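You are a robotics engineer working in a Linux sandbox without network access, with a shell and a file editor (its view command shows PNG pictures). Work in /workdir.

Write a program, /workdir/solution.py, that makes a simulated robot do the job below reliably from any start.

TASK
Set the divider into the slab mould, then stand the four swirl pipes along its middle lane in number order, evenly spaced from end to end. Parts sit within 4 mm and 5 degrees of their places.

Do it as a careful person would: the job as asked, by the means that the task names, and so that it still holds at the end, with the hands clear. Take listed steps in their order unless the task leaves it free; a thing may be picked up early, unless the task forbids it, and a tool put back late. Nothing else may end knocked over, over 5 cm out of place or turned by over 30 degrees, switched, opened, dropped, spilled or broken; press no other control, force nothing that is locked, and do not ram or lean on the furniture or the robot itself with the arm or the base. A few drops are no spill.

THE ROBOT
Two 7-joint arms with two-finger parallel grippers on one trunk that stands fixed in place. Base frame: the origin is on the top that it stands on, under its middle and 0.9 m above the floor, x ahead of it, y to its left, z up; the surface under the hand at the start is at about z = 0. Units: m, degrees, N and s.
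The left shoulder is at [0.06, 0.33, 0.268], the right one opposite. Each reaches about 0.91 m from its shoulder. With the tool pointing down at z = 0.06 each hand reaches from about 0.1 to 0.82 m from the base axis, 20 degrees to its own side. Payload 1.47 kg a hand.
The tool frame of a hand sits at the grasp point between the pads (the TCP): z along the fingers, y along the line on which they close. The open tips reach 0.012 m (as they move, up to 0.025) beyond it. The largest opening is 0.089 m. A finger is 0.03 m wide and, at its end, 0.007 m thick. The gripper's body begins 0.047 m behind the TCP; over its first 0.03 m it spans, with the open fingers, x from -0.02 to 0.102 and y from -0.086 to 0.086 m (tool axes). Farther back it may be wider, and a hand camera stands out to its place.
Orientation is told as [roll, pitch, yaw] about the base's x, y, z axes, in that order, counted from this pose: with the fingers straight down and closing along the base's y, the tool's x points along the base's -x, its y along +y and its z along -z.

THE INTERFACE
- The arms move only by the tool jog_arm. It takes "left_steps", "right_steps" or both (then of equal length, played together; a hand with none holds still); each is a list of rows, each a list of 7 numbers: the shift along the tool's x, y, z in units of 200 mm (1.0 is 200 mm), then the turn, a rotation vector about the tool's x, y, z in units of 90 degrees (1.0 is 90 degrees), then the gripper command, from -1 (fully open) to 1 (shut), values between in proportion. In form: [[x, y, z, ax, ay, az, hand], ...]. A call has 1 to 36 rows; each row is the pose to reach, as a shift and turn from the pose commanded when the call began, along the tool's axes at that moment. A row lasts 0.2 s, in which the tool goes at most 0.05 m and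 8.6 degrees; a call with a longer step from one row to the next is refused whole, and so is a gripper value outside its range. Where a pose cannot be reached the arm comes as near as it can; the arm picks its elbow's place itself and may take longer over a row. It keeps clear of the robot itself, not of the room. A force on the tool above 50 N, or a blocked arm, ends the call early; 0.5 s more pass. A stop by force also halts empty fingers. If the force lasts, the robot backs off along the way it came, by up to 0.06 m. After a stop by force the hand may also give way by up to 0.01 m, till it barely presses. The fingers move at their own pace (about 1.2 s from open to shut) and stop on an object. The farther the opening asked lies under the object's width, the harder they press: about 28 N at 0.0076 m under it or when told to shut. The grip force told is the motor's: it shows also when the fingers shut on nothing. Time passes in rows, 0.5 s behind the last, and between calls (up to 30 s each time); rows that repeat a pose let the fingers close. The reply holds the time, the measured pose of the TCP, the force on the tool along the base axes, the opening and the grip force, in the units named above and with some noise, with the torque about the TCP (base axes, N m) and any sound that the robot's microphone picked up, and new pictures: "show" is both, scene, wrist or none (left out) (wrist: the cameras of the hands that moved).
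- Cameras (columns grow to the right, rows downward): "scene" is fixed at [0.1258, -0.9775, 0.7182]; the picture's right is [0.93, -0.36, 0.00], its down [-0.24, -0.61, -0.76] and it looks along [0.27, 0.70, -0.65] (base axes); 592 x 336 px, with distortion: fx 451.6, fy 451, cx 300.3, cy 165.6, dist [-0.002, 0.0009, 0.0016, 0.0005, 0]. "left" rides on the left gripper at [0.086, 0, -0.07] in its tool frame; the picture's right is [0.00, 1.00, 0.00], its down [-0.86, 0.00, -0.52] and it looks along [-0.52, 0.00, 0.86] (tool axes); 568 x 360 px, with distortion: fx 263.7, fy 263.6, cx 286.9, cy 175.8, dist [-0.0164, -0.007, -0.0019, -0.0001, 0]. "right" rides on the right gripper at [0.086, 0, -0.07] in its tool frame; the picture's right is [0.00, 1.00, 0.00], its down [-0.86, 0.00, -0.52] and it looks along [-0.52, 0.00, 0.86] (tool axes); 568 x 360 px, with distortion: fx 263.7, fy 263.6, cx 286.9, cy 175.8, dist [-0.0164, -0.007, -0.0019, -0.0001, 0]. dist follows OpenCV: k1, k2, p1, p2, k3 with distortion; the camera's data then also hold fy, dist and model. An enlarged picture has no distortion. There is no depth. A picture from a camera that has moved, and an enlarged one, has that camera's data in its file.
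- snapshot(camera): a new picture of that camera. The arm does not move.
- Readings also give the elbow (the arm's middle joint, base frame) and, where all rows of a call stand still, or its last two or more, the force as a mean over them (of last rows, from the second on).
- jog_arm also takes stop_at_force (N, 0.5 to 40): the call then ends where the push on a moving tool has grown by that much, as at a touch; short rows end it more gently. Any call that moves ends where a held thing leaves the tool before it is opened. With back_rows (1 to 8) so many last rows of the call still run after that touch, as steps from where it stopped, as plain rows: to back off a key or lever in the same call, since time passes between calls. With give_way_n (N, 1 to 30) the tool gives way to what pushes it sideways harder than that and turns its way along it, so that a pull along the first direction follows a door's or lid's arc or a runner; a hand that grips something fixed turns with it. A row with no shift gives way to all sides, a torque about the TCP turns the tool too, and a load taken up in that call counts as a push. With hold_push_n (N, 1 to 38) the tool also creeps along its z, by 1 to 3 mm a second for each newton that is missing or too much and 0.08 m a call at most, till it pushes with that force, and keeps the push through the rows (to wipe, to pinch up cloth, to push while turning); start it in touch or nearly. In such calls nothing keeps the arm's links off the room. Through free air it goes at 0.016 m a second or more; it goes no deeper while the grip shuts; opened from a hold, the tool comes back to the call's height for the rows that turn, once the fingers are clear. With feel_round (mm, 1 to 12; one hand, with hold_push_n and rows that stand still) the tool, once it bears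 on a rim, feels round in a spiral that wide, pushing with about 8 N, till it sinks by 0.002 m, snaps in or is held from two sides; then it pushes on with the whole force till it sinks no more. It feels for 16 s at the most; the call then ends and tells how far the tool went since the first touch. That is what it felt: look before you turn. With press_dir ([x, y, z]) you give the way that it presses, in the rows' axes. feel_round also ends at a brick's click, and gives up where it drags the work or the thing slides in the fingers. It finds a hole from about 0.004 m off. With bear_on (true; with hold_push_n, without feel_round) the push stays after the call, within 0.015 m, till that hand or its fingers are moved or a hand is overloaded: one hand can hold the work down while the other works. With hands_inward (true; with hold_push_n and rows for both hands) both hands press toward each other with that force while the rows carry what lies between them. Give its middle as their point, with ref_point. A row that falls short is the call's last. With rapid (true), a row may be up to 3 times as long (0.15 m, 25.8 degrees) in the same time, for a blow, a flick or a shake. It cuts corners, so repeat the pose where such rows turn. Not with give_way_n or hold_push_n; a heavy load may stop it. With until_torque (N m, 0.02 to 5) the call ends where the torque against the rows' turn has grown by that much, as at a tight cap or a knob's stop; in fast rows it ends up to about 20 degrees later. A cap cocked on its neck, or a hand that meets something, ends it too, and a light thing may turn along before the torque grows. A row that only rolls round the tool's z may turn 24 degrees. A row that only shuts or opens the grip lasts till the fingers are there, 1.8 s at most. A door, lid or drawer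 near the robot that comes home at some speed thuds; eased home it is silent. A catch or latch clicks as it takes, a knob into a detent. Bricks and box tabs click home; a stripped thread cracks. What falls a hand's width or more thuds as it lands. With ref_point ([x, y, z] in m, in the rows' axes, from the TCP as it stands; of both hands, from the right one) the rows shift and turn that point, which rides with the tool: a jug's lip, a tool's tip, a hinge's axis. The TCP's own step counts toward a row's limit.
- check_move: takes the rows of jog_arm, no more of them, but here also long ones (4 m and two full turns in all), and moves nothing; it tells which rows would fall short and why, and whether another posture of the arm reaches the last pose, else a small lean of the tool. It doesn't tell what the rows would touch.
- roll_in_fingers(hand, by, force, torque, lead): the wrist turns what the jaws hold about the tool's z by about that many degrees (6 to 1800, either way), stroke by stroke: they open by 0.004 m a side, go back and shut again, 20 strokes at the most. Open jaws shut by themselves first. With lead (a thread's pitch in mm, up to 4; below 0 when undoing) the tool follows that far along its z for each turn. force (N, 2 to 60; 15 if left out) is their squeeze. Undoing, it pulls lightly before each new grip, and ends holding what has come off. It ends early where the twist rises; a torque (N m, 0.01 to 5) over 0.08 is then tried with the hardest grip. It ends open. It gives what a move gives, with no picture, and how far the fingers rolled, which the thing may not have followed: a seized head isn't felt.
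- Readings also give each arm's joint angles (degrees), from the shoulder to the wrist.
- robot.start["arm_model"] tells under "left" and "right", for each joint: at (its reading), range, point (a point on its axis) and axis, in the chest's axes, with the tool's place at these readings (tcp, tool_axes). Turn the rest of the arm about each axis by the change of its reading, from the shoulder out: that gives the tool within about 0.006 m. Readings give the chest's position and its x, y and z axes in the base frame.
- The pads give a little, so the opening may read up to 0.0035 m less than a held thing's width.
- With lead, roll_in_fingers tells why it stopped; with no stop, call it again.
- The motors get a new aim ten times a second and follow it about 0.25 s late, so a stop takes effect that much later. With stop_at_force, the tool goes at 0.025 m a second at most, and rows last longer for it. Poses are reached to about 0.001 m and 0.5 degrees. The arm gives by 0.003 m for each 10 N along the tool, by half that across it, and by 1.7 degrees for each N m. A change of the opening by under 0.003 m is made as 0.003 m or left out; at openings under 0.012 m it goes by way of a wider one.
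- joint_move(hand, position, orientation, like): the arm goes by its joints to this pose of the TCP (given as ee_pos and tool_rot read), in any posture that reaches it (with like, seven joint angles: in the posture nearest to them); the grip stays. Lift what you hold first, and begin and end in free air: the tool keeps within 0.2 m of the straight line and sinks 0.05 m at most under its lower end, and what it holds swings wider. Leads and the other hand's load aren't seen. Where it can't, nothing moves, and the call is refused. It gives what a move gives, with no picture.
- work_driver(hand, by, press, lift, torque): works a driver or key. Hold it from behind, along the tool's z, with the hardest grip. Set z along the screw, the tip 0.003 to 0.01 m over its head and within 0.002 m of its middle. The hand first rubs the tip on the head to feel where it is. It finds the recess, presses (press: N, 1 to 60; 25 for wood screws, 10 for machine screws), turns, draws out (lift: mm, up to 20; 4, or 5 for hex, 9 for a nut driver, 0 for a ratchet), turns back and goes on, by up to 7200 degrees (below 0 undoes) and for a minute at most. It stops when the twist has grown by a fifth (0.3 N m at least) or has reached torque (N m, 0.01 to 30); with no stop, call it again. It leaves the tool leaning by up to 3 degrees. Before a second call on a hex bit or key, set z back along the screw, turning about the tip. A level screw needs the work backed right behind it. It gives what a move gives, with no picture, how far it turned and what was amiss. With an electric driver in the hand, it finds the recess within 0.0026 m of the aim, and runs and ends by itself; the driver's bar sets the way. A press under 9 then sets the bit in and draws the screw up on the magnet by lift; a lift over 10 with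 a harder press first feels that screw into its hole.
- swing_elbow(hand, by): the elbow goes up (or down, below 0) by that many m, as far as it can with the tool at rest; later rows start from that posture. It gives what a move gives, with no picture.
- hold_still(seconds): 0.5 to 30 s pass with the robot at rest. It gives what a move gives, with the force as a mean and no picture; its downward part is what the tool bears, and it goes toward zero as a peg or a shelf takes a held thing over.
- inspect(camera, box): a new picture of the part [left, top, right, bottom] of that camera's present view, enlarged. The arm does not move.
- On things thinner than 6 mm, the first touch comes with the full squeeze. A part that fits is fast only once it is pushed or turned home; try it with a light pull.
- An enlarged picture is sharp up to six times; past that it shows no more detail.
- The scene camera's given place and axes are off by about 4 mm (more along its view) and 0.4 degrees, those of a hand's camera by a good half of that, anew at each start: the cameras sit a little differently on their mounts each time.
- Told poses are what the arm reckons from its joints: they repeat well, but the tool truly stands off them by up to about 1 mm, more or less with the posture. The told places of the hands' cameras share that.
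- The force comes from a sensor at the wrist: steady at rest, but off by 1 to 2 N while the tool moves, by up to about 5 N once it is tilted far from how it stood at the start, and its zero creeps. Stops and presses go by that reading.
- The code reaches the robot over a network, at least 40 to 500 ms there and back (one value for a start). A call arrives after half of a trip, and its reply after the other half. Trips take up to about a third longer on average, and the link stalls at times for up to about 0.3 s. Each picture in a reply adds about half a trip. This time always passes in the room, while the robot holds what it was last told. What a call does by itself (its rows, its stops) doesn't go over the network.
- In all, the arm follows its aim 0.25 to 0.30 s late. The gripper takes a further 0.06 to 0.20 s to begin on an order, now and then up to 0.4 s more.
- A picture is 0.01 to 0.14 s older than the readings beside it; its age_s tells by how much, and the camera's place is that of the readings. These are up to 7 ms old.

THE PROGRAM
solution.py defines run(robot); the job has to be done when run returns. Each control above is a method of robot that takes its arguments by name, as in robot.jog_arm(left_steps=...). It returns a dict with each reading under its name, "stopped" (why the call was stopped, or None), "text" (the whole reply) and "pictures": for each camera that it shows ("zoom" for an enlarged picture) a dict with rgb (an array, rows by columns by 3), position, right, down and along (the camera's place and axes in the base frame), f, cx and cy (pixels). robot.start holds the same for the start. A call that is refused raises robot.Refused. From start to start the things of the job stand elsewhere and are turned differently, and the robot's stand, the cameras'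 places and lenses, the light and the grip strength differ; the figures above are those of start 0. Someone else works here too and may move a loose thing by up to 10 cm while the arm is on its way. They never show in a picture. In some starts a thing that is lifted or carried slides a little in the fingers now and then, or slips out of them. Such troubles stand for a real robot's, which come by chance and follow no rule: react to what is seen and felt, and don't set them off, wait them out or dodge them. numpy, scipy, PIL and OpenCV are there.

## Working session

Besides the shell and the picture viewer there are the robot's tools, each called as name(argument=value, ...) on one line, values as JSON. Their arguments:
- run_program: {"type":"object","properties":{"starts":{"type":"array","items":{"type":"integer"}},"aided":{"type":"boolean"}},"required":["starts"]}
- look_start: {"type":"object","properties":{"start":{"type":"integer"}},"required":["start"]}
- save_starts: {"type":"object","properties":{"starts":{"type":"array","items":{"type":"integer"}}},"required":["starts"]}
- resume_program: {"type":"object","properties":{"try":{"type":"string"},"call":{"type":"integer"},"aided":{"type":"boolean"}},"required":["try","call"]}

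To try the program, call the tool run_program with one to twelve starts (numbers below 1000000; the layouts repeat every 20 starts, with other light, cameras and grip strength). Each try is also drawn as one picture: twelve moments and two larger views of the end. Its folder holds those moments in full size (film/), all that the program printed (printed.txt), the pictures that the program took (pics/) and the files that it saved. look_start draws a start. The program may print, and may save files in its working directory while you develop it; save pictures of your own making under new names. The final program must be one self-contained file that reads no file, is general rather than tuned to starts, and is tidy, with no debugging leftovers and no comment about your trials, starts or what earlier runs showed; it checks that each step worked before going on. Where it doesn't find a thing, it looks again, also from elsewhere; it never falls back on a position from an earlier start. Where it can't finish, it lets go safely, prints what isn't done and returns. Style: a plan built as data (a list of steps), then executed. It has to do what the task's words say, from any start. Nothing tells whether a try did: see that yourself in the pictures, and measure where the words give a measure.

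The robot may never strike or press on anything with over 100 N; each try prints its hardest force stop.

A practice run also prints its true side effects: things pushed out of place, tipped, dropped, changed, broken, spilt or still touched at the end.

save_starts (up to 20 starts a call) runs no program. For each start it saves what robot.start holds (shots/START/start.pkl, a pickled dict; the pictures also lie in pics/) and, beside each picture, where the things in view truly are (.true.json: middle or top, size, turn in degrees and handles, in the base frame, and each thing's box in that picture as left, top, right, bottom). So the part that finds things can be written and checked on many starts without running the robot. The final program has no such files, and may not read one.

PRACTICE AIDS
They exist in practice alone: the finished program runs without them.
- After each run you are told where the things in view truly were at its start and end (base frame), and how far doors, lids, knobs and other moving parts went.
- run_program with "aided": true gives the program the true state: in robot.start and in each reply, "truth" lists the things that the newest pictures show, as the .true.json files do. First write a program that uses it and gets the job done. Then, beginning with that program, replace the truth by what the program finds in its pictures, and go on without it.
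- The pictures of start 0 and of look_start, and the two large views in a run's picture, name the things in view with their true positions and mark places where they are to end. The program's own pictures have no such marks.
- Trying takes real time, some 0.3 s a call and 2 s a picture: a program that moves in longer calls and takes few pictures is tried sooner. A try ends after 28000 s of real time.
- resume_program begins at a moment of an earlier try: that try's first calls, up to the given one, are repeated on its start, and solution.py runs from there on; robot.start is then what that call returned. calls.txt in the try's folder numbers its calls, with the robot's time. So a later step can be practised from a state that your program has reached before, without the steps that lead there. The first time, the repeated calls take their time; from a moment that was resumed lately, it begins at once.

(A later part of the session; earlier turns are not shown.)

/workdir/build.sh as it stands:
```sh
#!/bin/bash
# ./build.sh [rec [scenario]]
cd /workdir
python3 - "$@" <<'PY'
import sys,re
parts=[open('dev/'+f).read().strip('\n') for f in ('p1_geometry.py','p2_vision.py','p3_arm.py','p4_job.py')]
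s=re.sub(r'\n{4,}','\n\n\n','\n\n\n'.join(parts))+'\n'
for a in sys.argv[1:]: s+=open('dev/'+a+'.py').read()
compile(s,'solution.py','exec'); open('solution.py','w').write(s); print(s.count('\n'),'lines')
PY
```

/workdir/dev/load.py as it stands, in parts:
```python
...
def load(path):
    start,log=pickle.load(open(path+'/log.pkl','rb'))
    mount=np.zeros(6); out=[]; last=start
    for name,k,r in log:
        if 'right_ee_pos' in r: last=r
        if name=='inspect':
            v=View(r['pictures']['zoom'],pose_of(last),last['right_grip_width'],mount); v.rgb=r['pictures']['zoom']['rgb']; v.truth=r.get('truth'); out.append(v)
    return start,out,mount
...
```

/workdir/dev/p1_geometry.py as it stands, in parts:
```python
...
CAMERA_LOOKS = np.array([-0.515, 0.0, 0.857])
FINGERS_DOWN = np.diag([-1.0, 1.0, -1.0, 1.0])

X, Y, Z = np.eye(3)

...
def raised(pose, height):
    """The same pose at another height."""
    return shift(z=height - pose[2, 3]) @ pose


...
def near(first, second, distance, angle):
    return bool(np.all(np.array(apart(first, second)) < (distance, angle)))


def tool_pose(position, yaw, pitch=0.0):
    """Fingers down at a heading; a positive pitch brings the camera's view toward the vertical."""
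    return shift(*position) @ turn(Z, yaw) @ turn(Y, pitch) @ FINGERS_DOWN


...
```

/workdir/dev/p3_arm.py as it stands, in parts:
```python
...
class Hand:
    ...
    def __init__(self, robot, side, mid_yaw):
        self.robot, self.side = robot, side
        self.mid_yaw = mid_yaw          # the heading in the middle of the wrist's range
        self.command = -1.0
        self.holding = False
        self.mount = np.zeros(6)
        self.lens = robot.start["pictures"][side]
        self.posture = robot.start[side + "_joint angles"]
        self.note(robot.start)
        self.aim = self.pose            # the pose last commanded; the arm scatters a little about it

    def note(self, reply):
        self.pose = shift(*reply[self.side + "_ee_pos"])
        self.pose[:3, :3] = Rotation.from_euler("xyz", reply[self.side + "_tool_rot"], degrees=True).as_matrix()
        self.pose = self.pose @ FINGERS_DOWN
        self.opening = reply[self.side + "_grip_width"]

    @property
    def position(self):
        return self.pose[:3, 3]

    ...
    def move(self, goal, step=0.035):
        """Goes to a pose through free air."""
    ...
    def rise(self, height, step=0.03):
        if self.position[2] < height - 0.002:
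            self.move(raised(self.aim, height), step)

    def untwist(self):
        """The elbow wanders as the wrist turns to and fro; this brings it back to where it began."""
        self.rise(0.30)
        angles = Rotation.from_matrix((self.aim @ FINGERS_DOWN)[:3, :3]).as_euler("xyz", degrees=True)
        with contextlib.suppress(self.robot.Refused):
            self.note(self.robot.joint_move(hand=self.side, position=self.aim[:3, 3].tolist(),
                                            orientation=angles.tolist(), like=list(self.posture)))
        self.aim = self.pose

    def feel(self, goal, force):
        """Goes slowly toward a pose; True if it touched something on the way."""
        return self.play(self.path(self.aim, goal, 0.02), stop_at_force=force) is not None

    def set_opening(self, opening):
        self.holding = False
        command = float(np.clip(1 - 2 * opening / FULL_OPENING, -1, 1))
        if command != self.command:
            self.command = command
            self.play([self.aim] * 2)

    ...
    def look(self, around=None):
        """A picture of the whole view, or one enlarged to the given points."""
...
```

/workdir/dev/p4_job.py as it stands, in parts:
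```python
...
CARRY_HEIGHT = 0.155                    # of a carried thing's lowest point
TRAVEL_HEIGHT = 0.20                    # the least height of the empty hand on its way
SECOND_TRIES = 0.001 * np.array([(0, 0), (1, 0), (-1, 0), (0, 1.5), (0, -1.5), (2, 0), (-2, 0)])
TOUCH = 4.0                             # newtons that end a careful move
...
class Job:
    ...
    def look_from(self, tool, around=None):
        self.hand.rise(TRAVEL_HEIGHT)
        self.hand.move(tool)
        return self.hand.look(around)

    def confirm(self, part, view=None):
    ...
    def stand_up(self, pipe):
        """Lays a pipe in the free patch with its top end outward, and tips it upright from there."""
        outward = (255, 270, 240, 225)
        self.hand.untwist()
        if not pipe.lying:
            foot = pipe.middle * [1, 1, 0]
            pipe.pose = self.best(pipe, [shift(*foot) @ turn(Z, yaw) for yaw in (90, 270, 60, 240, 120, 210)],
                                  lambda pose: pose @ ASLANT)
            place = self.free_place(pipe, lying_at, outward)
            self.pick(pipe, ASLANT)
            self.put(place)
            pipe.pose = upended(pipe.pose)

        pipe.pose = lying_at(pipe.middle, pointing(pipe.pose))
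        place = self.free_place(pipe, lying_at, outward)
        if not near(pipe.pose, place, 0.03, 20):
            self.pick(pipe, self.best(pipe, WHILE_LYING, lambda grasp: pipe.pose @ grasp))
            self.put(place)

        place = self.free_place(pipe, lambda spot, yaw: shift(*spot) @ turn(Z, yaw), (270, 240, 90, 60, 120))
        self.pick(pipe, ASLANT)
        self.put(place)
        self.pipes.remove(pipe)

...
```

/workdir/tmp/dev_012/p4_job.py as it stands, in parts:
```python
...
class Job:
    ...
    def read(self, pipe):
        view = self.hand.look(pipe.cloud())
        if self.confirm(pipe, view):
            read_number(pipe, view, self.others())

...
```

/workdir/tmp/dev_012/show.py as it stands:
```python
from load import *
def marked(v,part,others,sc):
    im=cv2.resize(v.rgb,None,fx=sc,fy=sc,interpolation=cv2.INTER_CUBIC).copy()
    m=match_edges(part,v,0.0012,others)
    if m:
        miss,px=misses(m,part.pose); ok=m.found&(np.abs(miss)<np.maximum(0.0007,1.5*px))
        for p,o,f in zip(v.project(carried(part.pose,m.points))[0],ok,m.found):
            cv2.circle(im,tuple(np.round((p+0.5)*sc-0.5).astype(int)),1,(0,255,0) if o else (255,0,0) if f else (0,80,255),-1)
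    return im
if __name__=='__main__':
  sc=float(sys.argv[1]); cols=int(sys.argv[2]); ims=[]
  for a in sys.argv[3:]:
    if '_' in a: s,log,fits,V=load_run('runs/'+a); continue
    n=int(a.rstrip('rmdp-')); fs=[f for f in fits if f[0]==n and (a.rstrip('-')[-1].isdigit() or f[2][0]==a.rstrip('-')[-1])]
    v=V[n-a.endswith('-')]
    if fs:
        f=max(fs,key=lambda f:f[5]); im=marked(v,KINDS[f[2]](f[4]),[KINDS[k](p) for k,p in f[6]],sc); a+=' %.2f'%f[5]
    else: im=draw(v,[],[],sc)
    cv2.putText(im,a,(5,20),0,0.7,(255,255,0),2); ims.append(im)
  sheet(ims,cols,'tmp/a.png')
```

run_program(starts=[18,23], aided=true)

```text
start 18: the program ran to its end; ended at 621 s after 376 calls; force stops 0; side effects: none; picture: runs/016_start18/film.png
truly, at the start (base frame, m): mould divider middle [0.472, -0.565, 0.05], turned -90.0 degrees; swirl pipe middle [0.44, -0.372, 0.055], turned -102.0 degrees; swirl pipe middle [0.569, -0.376, 0.055], turned -16.0 degrees; swirl pipe middle [0.566, -0.19, 0.055], turned -88.0 degrees; swirl pipe middle [0.727, -0.362, 0.055], turned 25.0 degrees; silicone spatula middle [0.383, 0.092, 0.108], turned 130.0 degrees; slab mould middle [0.265, -0.45, 0.039], turned -90.0 degrees; lye jug middle [0.41, -0.228, 0.068], turned 110.0 degrees; mixing bowl middle [0.355, 0.146, 0.076], turned -41.0 degrees; white work mat middle [0.474, 0.155, 0.001], turned -90.0 degrees; fragrance jar middle [0.622, 0.19, 0.046], turned -78.0 degrees; spray head middle [0.215, -0.165, 0.149], slid to -0.0 (shut 0.0, open 0.007); jar lid middle [0.65, -0.235, 0.007], turned -90.0 degrees; bamboo swirl stick middle [0.26, -0.665, 0.004], turned -2.0 degrees; dial middle [0.735, -0.245, 0.048], turned to 0.0 degrees (shut 0.0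, open 355.0); alcohol spray middle [0.215, -0.165, 0.067], turned -90.0 degrees
truly, at the end (base frame, m): mould divider middle [0.266, -0.451, 0.061], turned -90.0 degrees; swirl pipe middle [0.266, -0.358, 0.066], turned -91.0 degrees; swirl pipe middle [0.267, -0.42, 0.066], turned -91.0 degrees; swirl pipe middle [0.266, -0.481, 0.066], turned -91.0 degrees; swirl pipe middle [0.265, -0.543, 0.066], turned -93.0 degrees; slab mould middle [0.265, -0.45, 0.039], turned -90.0 degrees; spray head middle [0.215, -0.165, 0.149], slid to -0.0 (shut 0.0, open 0.007); bamboo swirl stick middle [0.26, -0.665, 0.004], turned -2.0 degrees; lye jug middle [0.41, -0.228, 0.068], turned 110.0 degrees; silicone spatula middle [0.383, 0.092, 0.108], turned 130.0 degrees; alcohol spray middle [0.215, -0.165, 0.067], turned -90.0 degrees; mixing bowl middle [0.355, 0.146, 0.076], turned -41.0 degrees; white work mat middle [0.474, 0.155, 0.001], turned -90.0 degrees
truly, parts that move: spray head slides from 0 (shut) to 7 (open) mm: -0 at the start, -0 to -0 on the way, -0 at the end; dial turns from 0 (shut) to 355 (open) degrees: 0 at the start, 0 to 0 on the way, 0 at the end
topple: TOPPLED 2
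Done.
clock 620 cpu 25 calls 376

start 23: the program ran to its end; ended at 1082 s after 629 calls; force stops 0; side effects: none; picture: runs/016_start23/film.png
truly, at the start (base frame, m): mould divider middle [0.472, -0.615, 0.05], turned -90.0 degrees; swirl pipe middle [0.415, -0.422, 0.055], turned -69.0 degrees; swirl pipe middle [0.51, -0.443, 0.055], turned -89.0 degrees; swirl pipe middle [0.553, -0.362, 0.055], turned -165.0 degrees; swirl pipe middle [0.576, -0.287, 0.055], turned -20.0 degrees; silicone spatula middle [0.383, 0.042, 0.108], turned 130.0 degrees; mixing bowl middle [0.355, 0.096, 0.076], turned -41.0 degrees; spray head middle [0.215, -0.215, 0.149], slid to -0.0 (shut 0.0, open 0.007); lye jug middle [0.41, -0.278, 0.068], turned 110.0 degrees; white work mat middle [0.475, 0.105, 0.001], turned -91.0 degrees; alcohol spray middle [0.215, -0.215, 0.067], turned -90.0 degrees; slab mould middle [0.265, -0.5, 0.039], turned -90.0 degrees; fragrance jar middle [0.622, 0.14, 0.046], turned -78.0 degrees
truly, at the end (base frame, m): mould divider middle [0.266, -0.499, 0.061], turned -90.0 degrees; swirl pipe middle [0.266, -0.408, 0.066], turned -91.0 degrees; swirl pipe middle [0.266, -0.468, 0.066], turned -90.0 degrees; swirl pipe middle [0.265, -0.529, 0.066], turned -90.0 degrees; swirl pipe middle [0.266, -0.593, 0.066], turned -90.0 degrees; slab mould middle [0.265, -0.5, 0.039], turned -90.0 degrees; bamboo swirl stick middle [0.26, -0.715, 0.004], turned -2.0 degrees; lye jug middle [0.41, -0.278, 0.068], turned 110.0 degrees; alcohol spray middle [0.215, -0.215, 0.067], turned -90.0 degrees; silicone spatula middle [0.383, 0.042, 0.108], turned 130.0 degrees; mixing bowl middle [0.355, 0.096, 0.076], turned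 -41.0 degrees; white work mat middle [0.475, 0.105, 0.001], turned -91.0 degrees
truly, parts that move: spray head slides from 0 (shut) to 7 (open) mm: -0 at the start, -0 to -0 on the way, -0 at the end; dial turns from 0 (shut) to 355 (open) degrees: 0 at the start, 0 to 0 on the way, 0 at the end
topple: TOPPLED 2
stand pipe 2 in the middle lane: the pipe is no longer where it was
stand pipe 2 in the middle lane: it slipped out of the fingers
stand pipe 4 in the middle lane: the pipe is no longer where it was
stand pipe 4 in the middle lane: it is not to be found
stand pipe 4 in the middle lane: it is not to be found
stand pipe 4 in the middle lane: it is not to be found
stand pipe 4 in the middle lane: it is not to be found
stand pipe 4 in the middle lane: it is not to be found
stand pipe 4 in the middle lane: it is not to be found
stand pipe 4 in the middle lane: it is not to be found
stand pipe 4 in the middle lane: it is not to be found
stand pipe 4 in the middle lane: it is not to be found
Done.
clock 1080 cpu 101 calls 629
```

```bash
cd /workdir && grep -n "pipe_numbered 4" runs/016_start23/trace.txt | head -3; awk '/pipe_numbered 4/{f=1} f' runs/016_start23/trace.txt | grep -v "locate\|read" | cut -c1-150 | head -70
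```

```text
(no output)
```

```bash
cd /workdir && awk '/pipe_numbered +4/{f=1} f' runs/016_start23/trace.txt | grep -v "locate" | sed 's/  */ /g' | cut -c1-130 | head -60
```

```text
[349 706.3] pipe_numbered 4
[355 720.7] pick pipe 
[357 722.9] fit confirm<pick pipe [ 0.5775 -0.2869 0.055 ] sup 0.33 moved 1.6 err [1.5 0.1 0. ] tilt 0.0/0
[357 722.9] recover
[358 726.5] pipe_numbered 4
[358 726.5] find_pipes
[360 727.7] fit find_pipes<g pipe [ 0.3131 -0.6442 0.055 ] sup 0.24 moved 2.1 err [ 48.1 -115.2 -11. ] tilt 0.0/0
[360 727.7] fit find_pipes<g pipe [ 0.3693 -0.3629 0.055 ] sup 0.25 moved 1.2 err [103.3 45.1 -11. ] tilt 0.0/0
[360 727.7] fit find_pipes<g pipe [ 0.3293 -0.3562 0.055 ] sup 0.10 moved 3.8 err [ 63.3 51.8 -11. ] tilt 0.0/0
[360 727.7] fit find_pipes<g pipe [ 0.265 -0.5296 0.066 ] sup 0.70 moved 1.0 err [ 0. -0.6 0. ] tilt 0.0/0
[360 727.7] fit find_pipes<g pipe [ 0.2656 -0.4695 0.066 ] sup 0.89 moved 1.5 err [-0.4 -1.5 0. ] tilt 0.0/0
[360 727.7] fit find_pipes<g pipe [ 0.2661 -0.4083 0.066 ] sup 0.79 moved 0.3 err [ 0.1 -0.3 0. ] tilt 0.0/0
[360 727.7] fit find_pipes<g pipe [ 0.2779 -0.5883 0.066 ] sup 0.31 moved 2.1 err [ 12.9 -59.3 0. ] tilt 0.0/0
[360 727.7] fit find_pipes<g pipe [ 0.188 -0.6368 0.021 ] lying sup 0.31 moved 6.8 err [ -77. -107.8 -45. ] tilt 90.0/0
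[360 727.7] fit find_pipes<g pipe [ 0.2979 -0.6415 0.021 ] lying sup 0.41 moved 2.4 err [ 32.9 -112.5 -45. ] tilt 90.0/0
[361 727.7] fit confirm<find_pipes pipe [ 0.2982 -0.6413 0.021 ] lying -0 sup 0.37 moved 0.4 err [ 33.2 -112.3 -45. ] tilt 90.0/0
[361 727.7] fit find_pipes<g pipe [ 0.1955 -0.6789 0.021 ] lying sup 0.17 moved 2.7 err [ -69.5 -149.9 -45. ] tilt 90.0/0
[361 727.7] fit find_pipes<g pipe [ 0.2191 -0.6414 0.021 ] lying sup 0.29 moved 3.4 err [ -45.9 -112.4 -45. ] tilt 90.0/0
[361 727.7] fit find_pipes<g pipe [ 0.1748 -0.6779 0.021 ] lying sup 0.12 moved 2.2 err [ -90.2 -148.9 -45. ] tilt 90.0/0
[361 727.7] fit find_pipes<g pipe [ 0.2398 -0.6797 0.021 ] lying sup 0.56 moved 1.8 err [ -25.2 -150.7 -45. ] tilt 90.0/0
[362 727.7] fit confirm<find_pipes pipe [ 0.2385 -0.6796 0.021 ] lying 180 sup 0.32 moved 1.4 err [ -26.5 -150.6 -45. ] tilt 90.0/
[362 727.7] fit find_pipes<g pipe [ 0.3551 -0.1155 0.021 ] lying sup 0.26 moved 6.6 err [-220.9 171.5 -34. ] tilt 90.0/0
[362 727.7] fit find_pipes<g pipe [ 0.2803 -0.6801 0.021 ] lying sup 0.27 moved 4.3 err [ 15.3 -151.1 -45. ] tilt 90.0/0
[362 727.7] fit find_pipes<g pipe [ 0.1484 -0.7571 0.021 ] lying sup 0.22 moved 6.1 err [-116.6 -228.1 -45. ] tilt 90.0/0
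[364 732.1] fit find_pipes<g pipe [ 0.3118 -0.6444 0.055 ] sup 0.26 moved 2.4 err [ 46.8 -115.4 -11. ] tilt 0.0/0
[364 732.1] fit find_pipes<g pipe [ 0.3688 -0.3637 0.055 ] sup 0.24 moved 1.2 err [102.8 44.3 -11. ] tilt 0.0/0
[364 732.1] fit find_pipes<g pipe [ 0.3266 -0.3568 0.055 ] sup 0.11 moved 4.7 err [ 60.6 51.2 -11. ] tilt 0.0/0
[364 732.1] fit find_pipes<g pipe [ 0.2672 -0.6451 0.055 ] sup 0.31 moved 1.2 err [ 2.2 -116.1 -11. ] tilt 0.0/0
[364 732.1] fit find_pipes<g pipe [ 0.2654 -0.4698 0.066 ] sup 0.90 moved 0.7 err [-0.6 -1.8 0. ] tilt 0.0/0
[364 732.1] fit find_pipes<g pipe [ 0.265 -0.5299 0.066 ] sup 0.69 moved 1.0 err [ 0. -0.9 0. ] tilt 0.0/0
[364 732.1] fit find_pipes<g pipe [ 0.2654 -0.4084 0.066 ] sup 0.75 moved 1.7 err [-0.6 -0.4 0. ] tilt 0.0/0
[364 732.1] fit find_pipes<g pipe [ 0.2788 -0.5891 0.066 ] sup 0.29 moved 1.5 err [ 13.8 -60.1 0. ] tilt 0.0/0
[364 732.1] fit find_pipes<g pipe [ 0.1879 -0.6365 0.021 ] lying sup 0.30 moved 6.9 err [ -77.1 -107.5 -45. ] tilt 90.0/0
[364 732.1] fit find_pipes<g pipe [ 0.2928 -0.6416 0.021 ] lying sup 0.39 moved 5.0 err [ 27.8 -112.6 -45. ] tilt 90.0/0
[365 732.1] fit confirm<find_pipes pipe [ 0.2979 -0.6416 0.021 ] lying -0 sup 0.36 moved 5.2 err [ 32.9 -112.6 -45. ] tilt 90.0/0
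[365 732.1] fit find_pipes<g pipe [ 0.2182 -0.6381 0.021 ] lying sup 0.39 moved 4.6 err [ -46.8 -109.1 -45. ] tilt 90.0/0
[366 732.1] fit confirm<find_pipes pipe [ 0.2222 -0.6357 0.021 ] lying 172 sup 0.20 moved 4.7 err [ -42.8 -106.7 -45. ] tilt 90.0/
[366 732.1] fit find_pipes<g pipe [ 0.1942 -0.6791 0.021 ] lying sup 0.20 moved 2.0 err [ -70.8 -150.1 -45. ] tilt 90.0/0
[366 732.1] fit find_pipes<g pipe [ 0.2383 -0.6797 0.021 ] lying sup 0.55 moved 2.9 err [ -26.7 -150.7 -45. ] tilt 90.0/0
[367 732.1] fit confirm<find_pipes pipe [ 0.2372 -0.6796 0.021 ] lying 180 sup 0.32 moved 1.1 err [ -27.8 -150.6 -45. ] tilt 90.0/
[367 732.1] fit find_pipes<g pipe [ 0.3551 -0.1159 0.021 ] lying sup 0.20 moved 6.2 err [-220.9 171.1 -34. ] tilt 90.0/0
[367 732.1] fit find_pipes<g pipe [ 0.2665 -0.68 0.021 ] lying sup 0.20 moved 7.5 err [ 1.5 -151. -45. ] tilt 90.0/0
[369 737.3] fit find_pipes<g pipe [ 0.3139 -0.6442 0.055 ] sup 0.22 moved 1.8 err [ 48.9 -115.2 -11. ] tilt 0.0/0
[369 737.3] fit find_pipes<g pipe [ 0.2668 -0.6456 0.055 ] sup 0.24 moved 1.2 err [ 1.8 -116.6 -11. ] tilt 0.0/0
[369 737.3] fit find_pipes<g pipe [ 0.3693 -0.363 0.055 ] sup 0.22 moved 1.3 err [103.3 45. -11. ] tilt 0.0/0
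[369 737.3] fit find_pipes<g pipe [ 0.3265 -0.3566 0.055 ] sup 0.10 moved 4.9 err [ 60.5 51.4 -11. ] tilt 0.0/0
[369 737.3] fit find_pipes<g pipe [ 0.2653 -0.4696 0.066 ] sup 0.90 moved 1.7 err [-0.7 -1.6 0. ] tilt 0.0/0
[369 737.3] fit find_pipes<g pipe [ 0.2649 -0.5297 0.066 ] sup 0.73 moved 1.2 err [-0.1 -0.7 0. ] tilt 0.0/0
[369 737.3] fit find_pipes<g pipe [ 0.2653 -0.4083 0.066 ] sup 0.73 moved 0.7 err [-0.7 -0.3 0. ] tilt 0.0/0
[369 737.3] fit find_pipes<g pipe [ 0.2781 -0.5906 0.066 ] sup 0.38 moved 2.0 err [ 13.1 -61.6 -0. ] tilt 0.0/0
[370 737.3] fit confirm<find_pipes pipe [ 0.276 -0.5909 0.066 ] sup 0.25 moved 2.1 err [ 11. -61.9 -0. ] tilt 0.0/0
[370 737.3] fit find_pipes<g pipe [ 0.1863 -0.6352 0.021 ] lying sup 0.39 moved 6.4 err [ -78.7 -106.2 -45. ] tilt 90.0/0
[371 737.3] fit confirm<find_pipes pipe [ 0.1875 -0.6351 0.021 ] lying 180 sup 0.26 moved 1.2 err [ -77.5 -106.1 -45. ] tilt 90.0/
[371 737.3] fit find_pipes<g pipe [ 0.3003 -0.6416 0.021 ] lying sup 0.37 moved 1.6 err [ 35.3 -112.6 -45. ] tilt 90.0/0
[372 737.3] fit confirm<find_pipes pipe [ 0.3 -0.6414 0.021 ] lying -0 sup 0.40 moved 0.3 err [ 35. -112.4 -45. ] tilt 90.0/0
[372 737.3] fit find_pipes<g pipe [ 0.1939 -0.679 0.021 ] lying sup 0.16 moved 1.0 err [ -71.1 -150. -45. ] tilt 90.0/0
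[372 737.3] fit find_pipes<g pipe [ 0.219 -0.6415 0.021 ] lying sup 0.29 moved 3.3 err [ -46. -112.5 -45. ] tilt 90.0/0
[372 737.3] fit find_pipes<g pipe [ 0.2115 -0.6799 0.021 ] lying sup 0.24 moved 2.4 err [ -53.5 -150.9 -45. ] tilt 90.0/0
[372 737.3] fit find_pipes<g pipe [ 0.3543 -0.1114 0.021 ] lying sup 0.29 moved 10.6 err [-221.7 175.6 -34. ] tilt 90.0/0
[372 737.3] fit find_pipes<g pipe [ 0.2828 -0.6798 0.021 ] lying sup 0.27 moved 6.8 err [ 17.8 -150.8 -45. ] tilt 90.0/0
```

```bash
cd /workdir && python3 dev/show.py 0.8 2 016_start23 357p 360 364 369 && grep -n "0\.57[0-9]* *-0\.28" runs/016_start23/trace.txt | sed 's/  */ /g' | cut -c1-140
```

```text
60:[ 50 107.2] fit find_pipes<g pipe [ 0.5766 -0.286 0.055 ] sup 0.68 moved 1.4 err [0.6 1. 0. ] tilt 0.0/0
61:[ 51 107.2] fit confirm<find_pipes pipe [ 0.5764 -0.287 0.055 ] sup 0.93 moved 1.0 err [0.4 0. 0. ] tilt 0.0/0
68:[ 56 113.9] fit confirm<walk_round pipe [ 0.5759 -0.2877 0.055 ] sup 0.95 moved 0.8 err [-0.1 -0.7 0. ] tilt 0.0/0
69:[ 56 113.9] read [ 0.576 -0.288 0.055] None yaw 0 lean 0
70:[ 58 116.8] fit confirm<walk_round pipe [ 0.5759 -0.2871 0.055 ] sup 0.96 moved 0.6 err [-0.1 -0.1 0. ] tilt 0.0/0
71:[ 58 116.8] read [ 0.576 -0.287 0.055] 4 yaw 161 lean 0
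88:[ 81 167.0] fit find_pipes<g pipe [ 0.5767 -0.2876 0.055 ] sup 0.75 moved 1.4 err [ 0.7 -0.6 0. ] tilt 0.0/0
89:[ 82 167.0] fit confirm<find_pipes pipe [ 0.5766 -0.2869 0.055 ] sup 0.92 moved 0.7 err [0.6 0.1 0. ] tilt 0.0/0
113:[ 90 177.1] fit confirm<walk_round pipe [ 0.5759 -0.2875 0.055 ] sup 0.94 moved 0.9 err [-0.1 -0.5 0. ] tilt 0.0/0
114:[ 90 177.1] read [ 0.576 -0.287 0.055] None yaw 0 lean 0
115:[ 92 179.9] fit confirm<walk_round pipe [ 0.576 -0.2874 0.055 ] sup 0.96 moved 0.2 err [-0. -0.4 0. ] tilt 0.0/0
116:[ 92 179.9] read [ 0.576 -0.287 0.055] 4 yaw 161 lean 0
125:[100 202.0] fit find_pipes<g pipe [ 0.5791 -0.2873 0.055 ] sup 0.56 moved 1.6 err [ 3.1 -0.3 -0. ] tilt 0.0/0
141:[102 206.8] fit find_pipes<g pipe [ 0.5769 -0.2878 0.055 ] sup 0.59 moved 0.9 err [ 0.9 -0.8 -0. ] tilt 0.0/0
184:[151 309.4] fit find_pipes<g pipe [ 0.5773 -0.2873 0.055 ] sup 0.67 moved 1.0 err [ 1.3 -0.3 0. ] tilt 0.0/0
185:[152 309.4] fit confirm<find_pipes pipe [ 0.5764 -0.2869 0.055 ] sup 0.92 moved 1.0 err [0.4 0.1 0. ] tilt 0.0/0
206:[157 317.2] fit confirm<walk_round pipe [ 0.5755 -0.2875 0.055 ] sup 0.93 moved 1.0 err [-0.5 -0.5 0. ] tilt 0.0/0
207:[157 317.2] read [ 0.575 -0.287 0.055] None yaw 0 lean 0
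208:[159 320.1] fit confirm<walk_round pipe [ 0.5761 -0.2873 0.055 ] sup 0.95 moved 0.7 err [ 0.1 -0.3 0. ] tilt 0.0/0
209:[159 320.1] read [ 0.576 -0.287 0.055] 4 yaw 161 lean 0
215:[165 338.0] fit find_pipes<g pipe [ 0.5783 -0.2847 0.055 ] sup 0.59 moved 2.1 err [2.3 2.3 0. ] tilt 0.0/0
233:[167 342.9] fit find_pipes<g pipe [ 0.5767 -0.287 0.055 ] sup 0.59 moved 1.2 err [ 0.7 -0. -0. ] tilt 0.0/0
259:[189 401.9] fit find_pipes<g pipe [ 0.5772 -0.2875 0.055 ] sup 0.71 moved 2.6 err [ 1.2 -0.5 0. ] tilt 0.0/0
260:[190 401.9] fit confirm<find_pipes pipe [ 0.5765 -0.287 0.055 ] sup 0.92 moved 0.8 err [0.5 0. 0. ] tilt 0.0/0
283:[197 411.2] fit confirm<walk_round pipe [ 0.5757 -0.2876 0.055 ] sup 0.95 moved 1.1 err [-0.3 -0.6 0. ] tilt 0.0/0
284:[197 411.2] read [ 0.576 -0.288 0.055] None yaw 0 lean 0
285:[199 414.1] fit confirm<walk_round pipe [ 0.576 -0.2873 0.055 ] sup 0.97 moved 0.4 err [ 0. -0.3 0. ] tilt 0.0/0
286:[199 414.1] read [ 0.576 -0.287 0.055] 4 yaw 161 lean 0
292:[205 431.7] fit find_pipes<g pipe [ 0.5775 -0.2849 0.055 ] sup 0.60 moved 1.2 err [1.5 2.1 0. ] tilt 0.0/0
336:[263 557.0] fit find_pipes<g pipe [ 0.5779 -0.2873 0.055 ] sup 0.54 moved 0.7 err [ 1.9 -0.3 -0. ] tilt 0.0/0
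357:[268 563.7] fit find_pipes<g pipe [ 0.5769 -0.2849 0.055 ] sup 0.63 moved 1.5 err [0.9 2.1 0. ] tilt 0.0/0
452:[357 722.9] fit confirm<pick pipe [ 0.5775 -0.2869 0.055 ] sup 0.33 moved 1.6 err [1.5 0.1 0. ] tilt 0.0/0
1191:[552 972.8] fit find_pipes<g pipe [ 0.5766 -0.2874 0.055 ] sup 0.76 moved 1.6 err [ 0.6 -0.4 0. ] tilt 0.0/0
1192:[553 972.8] fit confirm<find_pipes pipe [ 0.5764 -0.2869 0.055 ] sup 0.95 moved 0.5 err [0.4 0.1 0. ] tilt 0.0/0
1193:[555 977.4] fit confirm<walk_round pipe [ 0.576 -0.2875 0.055 ] sup 0.95 moved 0.7 err [ 0. -0.5 0. ] tilt 0.0/0
1194:[555 977.4] read [ 0.576 -0.288 0.055] None yaw 0 lean 0
1195:[557 980.3] fit confirm<walk_round pipe [ 0.5759 -0.2872 0.055 ] sup 0.94 moved 0.4 err [-0.1 -0.2 -0. ] tilt 0.0/0
1196:[557 980.3] read [ 0.576 -0.287 0.055] 4 yaw 161 lean 0
1202:[565 994.9] fit confirm<pick pipe [ 0.576 -0.2878 0.055 ] sup 0.93 moved 0.7 err [ 0. -0.8 0. ] tilt 0.0/0
1203:[567 998.9] fit confirm<pick pipe [ 0.5761 -0.2878 0.055 ] sup 0.73 moved 0.0 err [ 0.1 -0.8 -0. ] tilt 0.0/0
1205:[572 1007.4] fit watch<carry pipe [ 0.5759 -0.2877 0.21 ] sup 0.80 moved 0.5 err [-0.1 -0.7 0. ] tilt 0.2/0
1206:[572 1007.4] fit watch<carry pipe [ 0.5759 -0.2877 0.21 ] sup 0.80 moved 4.4 err [-0.1 -0.7 0. ] tilt 0.2/0
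```

View /workdir/tmp/a.png

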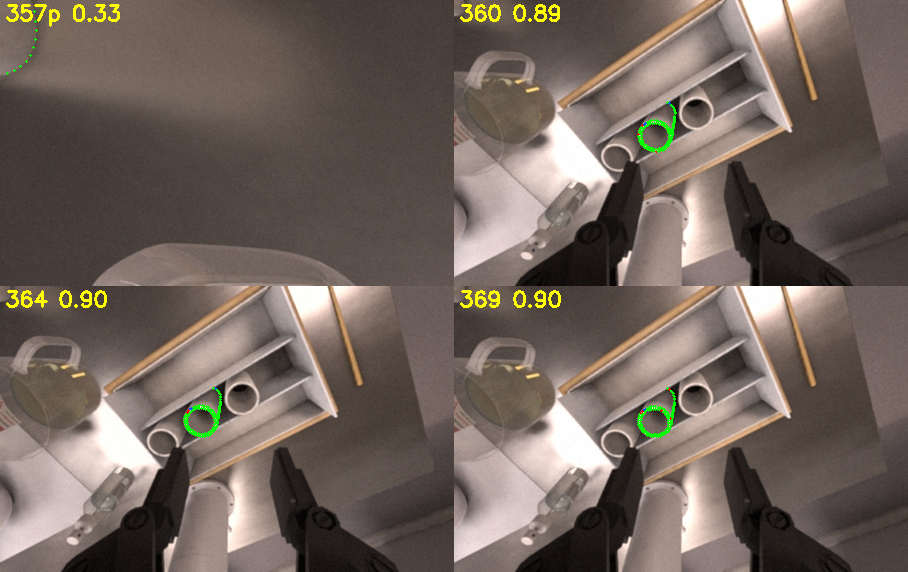

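```bash
cd /workdir && cat > dev/t18.py <<'E'
import pickle,sys,numpy as np
s,log=pickle.load(open('runs/'+sys.argv[1]+'/log.pkl','rb'))
print('home',s['right_joint angles'])
for n,(name,k,r) in enumerate(log,1):
    if name=='joint_move' or (int(sys.argv[2])<=n<=int(sys.argv[3]) and name=='jog_arm'):
        t=[l for l in r['text'].split('\n') if 'out of reach' in l]
        print(n,name[:5],np.round(r['right_ee_pos'],2).tolist(),np.round(r['right_tool_rot']).astype(int).tolist(),np.round(r['right_joint angles']).astype(int).tolist(),np.round(r['right_elbow'],2).tolist(),r['clock'],t[0][60:190] if t else '')
E
python3 dev/t18.py 016_start23 344 368
```

```text
home [-58.0, -33.4, 29.5, 123.0, 15.8, 86.9, 146.5]
19 joint [0.47, -0.61, 0.3] [0, 12, 90] [-117, 19, 97, 107, -32, 74, 79] [0.07, -0.43, 0.55] 48.4 
44 joint [0.27, -0.5, 0.3] [0, 0, 90] [6, -52, -30, 140, -23, 88, 78] [-0.14, -0.38, 0.49] 99.8 
111 joint [0.49, -0.66, 0.3] [0, 0, 60] [-82, 20, 54, 88, -16, 80, 93] [0.12, -0.45, 0.53] 232.2 
136 joint [0.27, -0.41, 0.3] [0, 0, 90] [2, -55, -14, 145, -11, 89, 84] [-0.15, -0.35, 0.48] 277.7 
143 joint [0.27, -0.5, 0.3] [0, 12, 90] [2, -54, -20, 145, -28, 85, 81] [-0.15, -0.35, 0.48] 285.4 
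177 joint [0.49, -0.66, 0.3] [0, 0, 60] [-82, 20, 53, 89, -16, 80, 93] [0.12, -0.45, 0.53] 368.7 
216 joint [0.48, -0.47, 0.3] [0, 0, -120] [98, -81, -54, 106, -68, 121, -27] [0.14, -0.61, 0.35] 464.8 
278 joint [0.4, -0.66, 0.3] [0, 0, 45] [-34, 0, -10, 105, 0, 75, 91] [0.1, -0.37, 0.56] 590.2 
306 joint [0.27, -0.47, 0.3] [0, 0, 90] [8, -54, -26, 141, -21, 90, 82] [-0.14, -0.38, 0.48] 638.7 
313 joint [0.26, -0.5, 0.3] [0, 12, 90] [2, -54, -21, 145, -29, 86, 81] [-0.15, -0.36, 0.48] 646.2 
344 joint [0.26, -0.53, 0.3] [1, 1, -90] [-127, -70, 44, 134, 43, 106, 175] [0.25, -0.14, 0.4] 702.3 
345 jog_a [0.26, -0.52, 0.29] [0, 3, -128] [-175, -107, 27, 128, 56, 152, 175] [0.36, -0.33, 0.23] 704.5 ow 6 (row 6: joint 1, 7 at its end (1 is at the shoulder); short by 0.001 m and 4.0 degrees)
347 jog_a [0.26, -0.52, 0.29] [0, 3, -128] [-175, -107, 27, 128, 56, 152, 175] [0.35, -0.33, 0.23] 706.3 ow 1 (row 1: joint 1, 7 at its end (1 is at the shoulder); short by 0.001 m and 3.0 degrees)
350 jog_a [0.26, -0.52, 0.3] [0, 3, -128] [-175, -105, 27, 127, 55, 151, 175] [0.36, -0.33, 0.24] 709.0 
351 joint [0.26, -0.52, 0.3] [0, 3, -128] [38, -29, -59, 116, 158, -78, 114] [-0.0, -0.44, 0.54] 715.4 
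352 jog_a [0.26, -0.51, 0.27] [0, 8, 149] [-21, -18, -17, 126, 175, -63, 176] [0.01, -0.33, 0.56] 718.8 ow 12 (row 12: joint 5, 7 at its end (1 is at the shoulder); short by 0.001 m and 3.0 degrees)
354 jog_a [0.26, -0.51, 0.27] [0, 8, 149] [-21, -18, -17, 126, 175, -63, 175] [0.01, -0.33, 0.56] 720.7 ow 1 (row 1: joint 5, 7 at its end (1 is at the shoulder); short by 0.002 m and 3.0 degrees)
356 jog_a [0.26, -0.51, 0.27] [0, 8, 149] [-21, -18, -17, 126, 175, -63, 176] [0.01, -0.33, 0.56] 722.9 ow 1 (row 1: joint 5, 7 at its end (1 is at the shoulder); short by 0.015 m and 0.0 degrees)
359 jog_a [0.26, -0.51, 0.27] [0, 8, 149] [-21, -18, -17, 126, 175, -63, 176] [0.01, -0.33, 0.56] 727.7 ow 1 (row 1: joint 5, 7 at its end (1 is at the shoulder); short by 0.015 m and 3.0 degrees)
363 jog_a [0.26, -0.51, 0.27] [0, 8, 149] [-21, -18, -17, 126, 175, -63, 175] [0.01, -0.33, 0.56] 732.1 ow 1 (row 1: joint 5, 7 at its end (1 is at the shoulder); short by 0.01 m and 3.0 degrees)
368 jog_a [0.26, -0.51, 0.27] [0, 8, 149] [-21, -18, -17, 126, 175, -64, 175] [0.01, -0.33, 0.56] 737.3 ow 1 (row 1: joint 5, 7 at its end (1 is at the shoulder); short by 0.016 m and 3.0 degrees)
525 joint [0.27, -0.52, 0.3] [0, 10, 148] [31, -76, -39, 142, -46, 98, 38] [-0.16, -0.5, 0.38] 941.5 
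531 joint [0.27, -0.5, 0.3] [0, 12, 90] [2, -54, -21, 145, -28, 85, 81] [-0.15, -0.36, 0.48] 949.9 
538 joint [0.26, -0.5, 0.3] [0, 12, 90] [2, -54, -21, 145, -28, 85, 81] [-0.15, -0.36, 0.48] 957.4 
545 joint [0.27, -0.5, 0.3] [0, 12, 90] [1, -53, -20, 145, -28, 85, 81] [-0.14, -0.35, 0.48] 965.0 
559 joint [0.56, -0.37, 0.3] [0, 0, 80] [-51, 7, 49, 99, -6, 76, 100] [0.13, -0.36, 0.55] 985.1 
590 joint [0.27, -0.59, 0.3] [0, 1, 90] [7, -43, -42, 131, -28, 85, 67] [-0.11, -0.39, 0.51] 1039.5 
597 joint [0.26, -0.5, 0.3] [0, 12, 90] [3, -54, -21, 145, -29, 86, 81] [-0.15, -0.36, 0.48] 1047.2 
603 joint [0.27, -0.5, 0.3] [0, 12, 90] [1, -54, -20, 145, -28, 85, 81] [-0.15, -0.35, 0.48] 1054.3 
610 joint [0.27, -0.5, 0.3] [0, 12, 90] [2, -54, -20, 145, -29, 86, 81] [-0.15, -0.36, 0.48] 1062.2 
617 joint [0.27, -0.5, 0.3] [0, 12, 90] [2, -54, -21, 145, -28, 85, 81] [-0.15, -0.35, 0.48] 1069.7 
624 joint [0.27, -0.5, 0.3] [0, 12, 90] [2, -54, -20, 145, -28, 85, 81] [-0.15, -0.35, 0.48] 1077.2 
```

```bash
cd /workdir && python3 - <<'E'
import pickle,glob,numpy as np
P=[];R=[];J=[]
for f in glob.glob('shots/*/start.pkl'):
    s=pickle.load(open(f,'rb')); P.append(s['right_ee_pos']); R.append(s['right_tool_rot']); J.append(s['right_joint angles'])
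for A in (P,R,J): print(np.min(A,0),np.max(A,0),len(A))
p='dev/p3_arm.py'; s=open(p).read()
a=s.index('    def untwist(self):'); b=s.index('    def feel(self')
s=s[:a]+'''    def travel(self, goal):
        """Takes the empty hand to a pose above the things.

        The elbow wanders as the wrist turns to and fro. If it has gone far, or a joint has
        reached its end, the arm first takes up its starting posture again.
        """
        self.rise(TRAVEL_HEIGHT)
        self.move(goal)
        if np.abs(self.joints - self.home_joints)[:5].max() > 110 or not near(self.pose, goal, 0.01, 5.0):
            self.move(self.home)
            start = self.robot.start
            with contextlib.suppress(self.robot.Refused):
                self.note(self.robot.joint_move(
                    hand=self.side, position=list(start[self.side + "_ee_pos"]),
                    orientation=list(start[self.side + "_tool_rot"]), like=self.home_joints.tolist()))
            self.aim = self.pose
            self.move(goal)

'''+s[b:]
s=s.replace('''        self.posture = robot.start[side + "_joint angles"]
''','')
s=s.replace('''        self.aim = self.pose            # the pose''','''        self.home, self.home_joints = self.pose, self.joints
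        self.aim = self.pose            # the pose''')
s=s.replace('''        self.opening = reply[self.side + "_grip_width"]
''','''        self.opening = reply[self.side + "_grip_width"]
        self.joints = np.array(reply[self.side + "_joint angles"])
''')
open(p,'w').write(s)
p='dev/p4_job.py'; s=open(p).read()
s=s.replace("        self.hand.untwist()\n","")
s=s.replace("""        self.hand.rise(TRAVEL_HEIGHT)
        self.hand.move(tool)
        return self.hand.look(around)""","""        self.hand.travel(tool)
        return self.hand.look(around)""")
s=s.replace("""        hand.rise(TRAVEL_HEIGHT)
        hand.set_opening(part.opening)
        hand.move(raised(part.pose @ grasp, TRAVEL_HEIGHT))
""","""        hand.travel(raised(part.pose @ grasp, TRAVEL_HEIGHT))
        hand.set_opening(part.opening)
""")
s=s.replace("TRAVEL_HEIGHT = 0.20                    # the least height of the empty hand on its way\n","")
open(p,'w').write(s)
p='dev/p1_geometry.py'; s=open(p).read()
s=s.replace("FINGERS_DOWN = np.diag([-1.0, 1.0, -1.0, 1.0])\n","FINGERS_DOWN = np.diag([-1.0, 1.0, -1.0, 1.0])\nTRAVEL_HEIGHT = 0.20                    # the least height of the empty hand on its way\n")
open(p,'w').write(s)
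E
./build.sh rec
```

```text
[ 0.2716 -0.5359  0.2612] [ 0.4291 -0.3756  0.3677] 20
[-0.1 -0.2 -0.1] [0.1 0.2 0.3] 20
[-73.4 -55.2  13.2 109.7   6.1  69.8 136.1] [-52.1 -16.8  43.7 144.8  19.6  92.5 148.6] 20
1225 lines
```

```bash
cd /workdir && python3 - <<'E'
p='dev/p3_arm.py'; s=open(p).read()
s=s.replace("self.home, self.home_joints = self.pose, self.joints","self.home, self.home_joints = tool_pose([*self.position[:2], 0.36], 0), self.joints")
s=s.replace('''            start = self.robot.start
            with contextlib.suppress(self.robot.Refused):
                self.note(self.robot.joint_move(
                    hand=self.side, position=list(start[self.side + "_ee_pos"]),
                    orientation=list(start[self.side + "_tool_rot"]), like=self.home_joints.tolist()))
            self.aim = self.pose
''','''            with contextlib.suppress(self.robot.Refused):
                self.note(self.robot.joint_move(hand=self.side, position=self.home[:3, 3].tolist(),
                                                orientation=[0.0, 0.0, 0.0], like=self.home_joints.tolist()))
            self.aim = self.pose
''')
open(p,'w').write(s)
E
./build.sh rec
```

```text
1223 lines
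```

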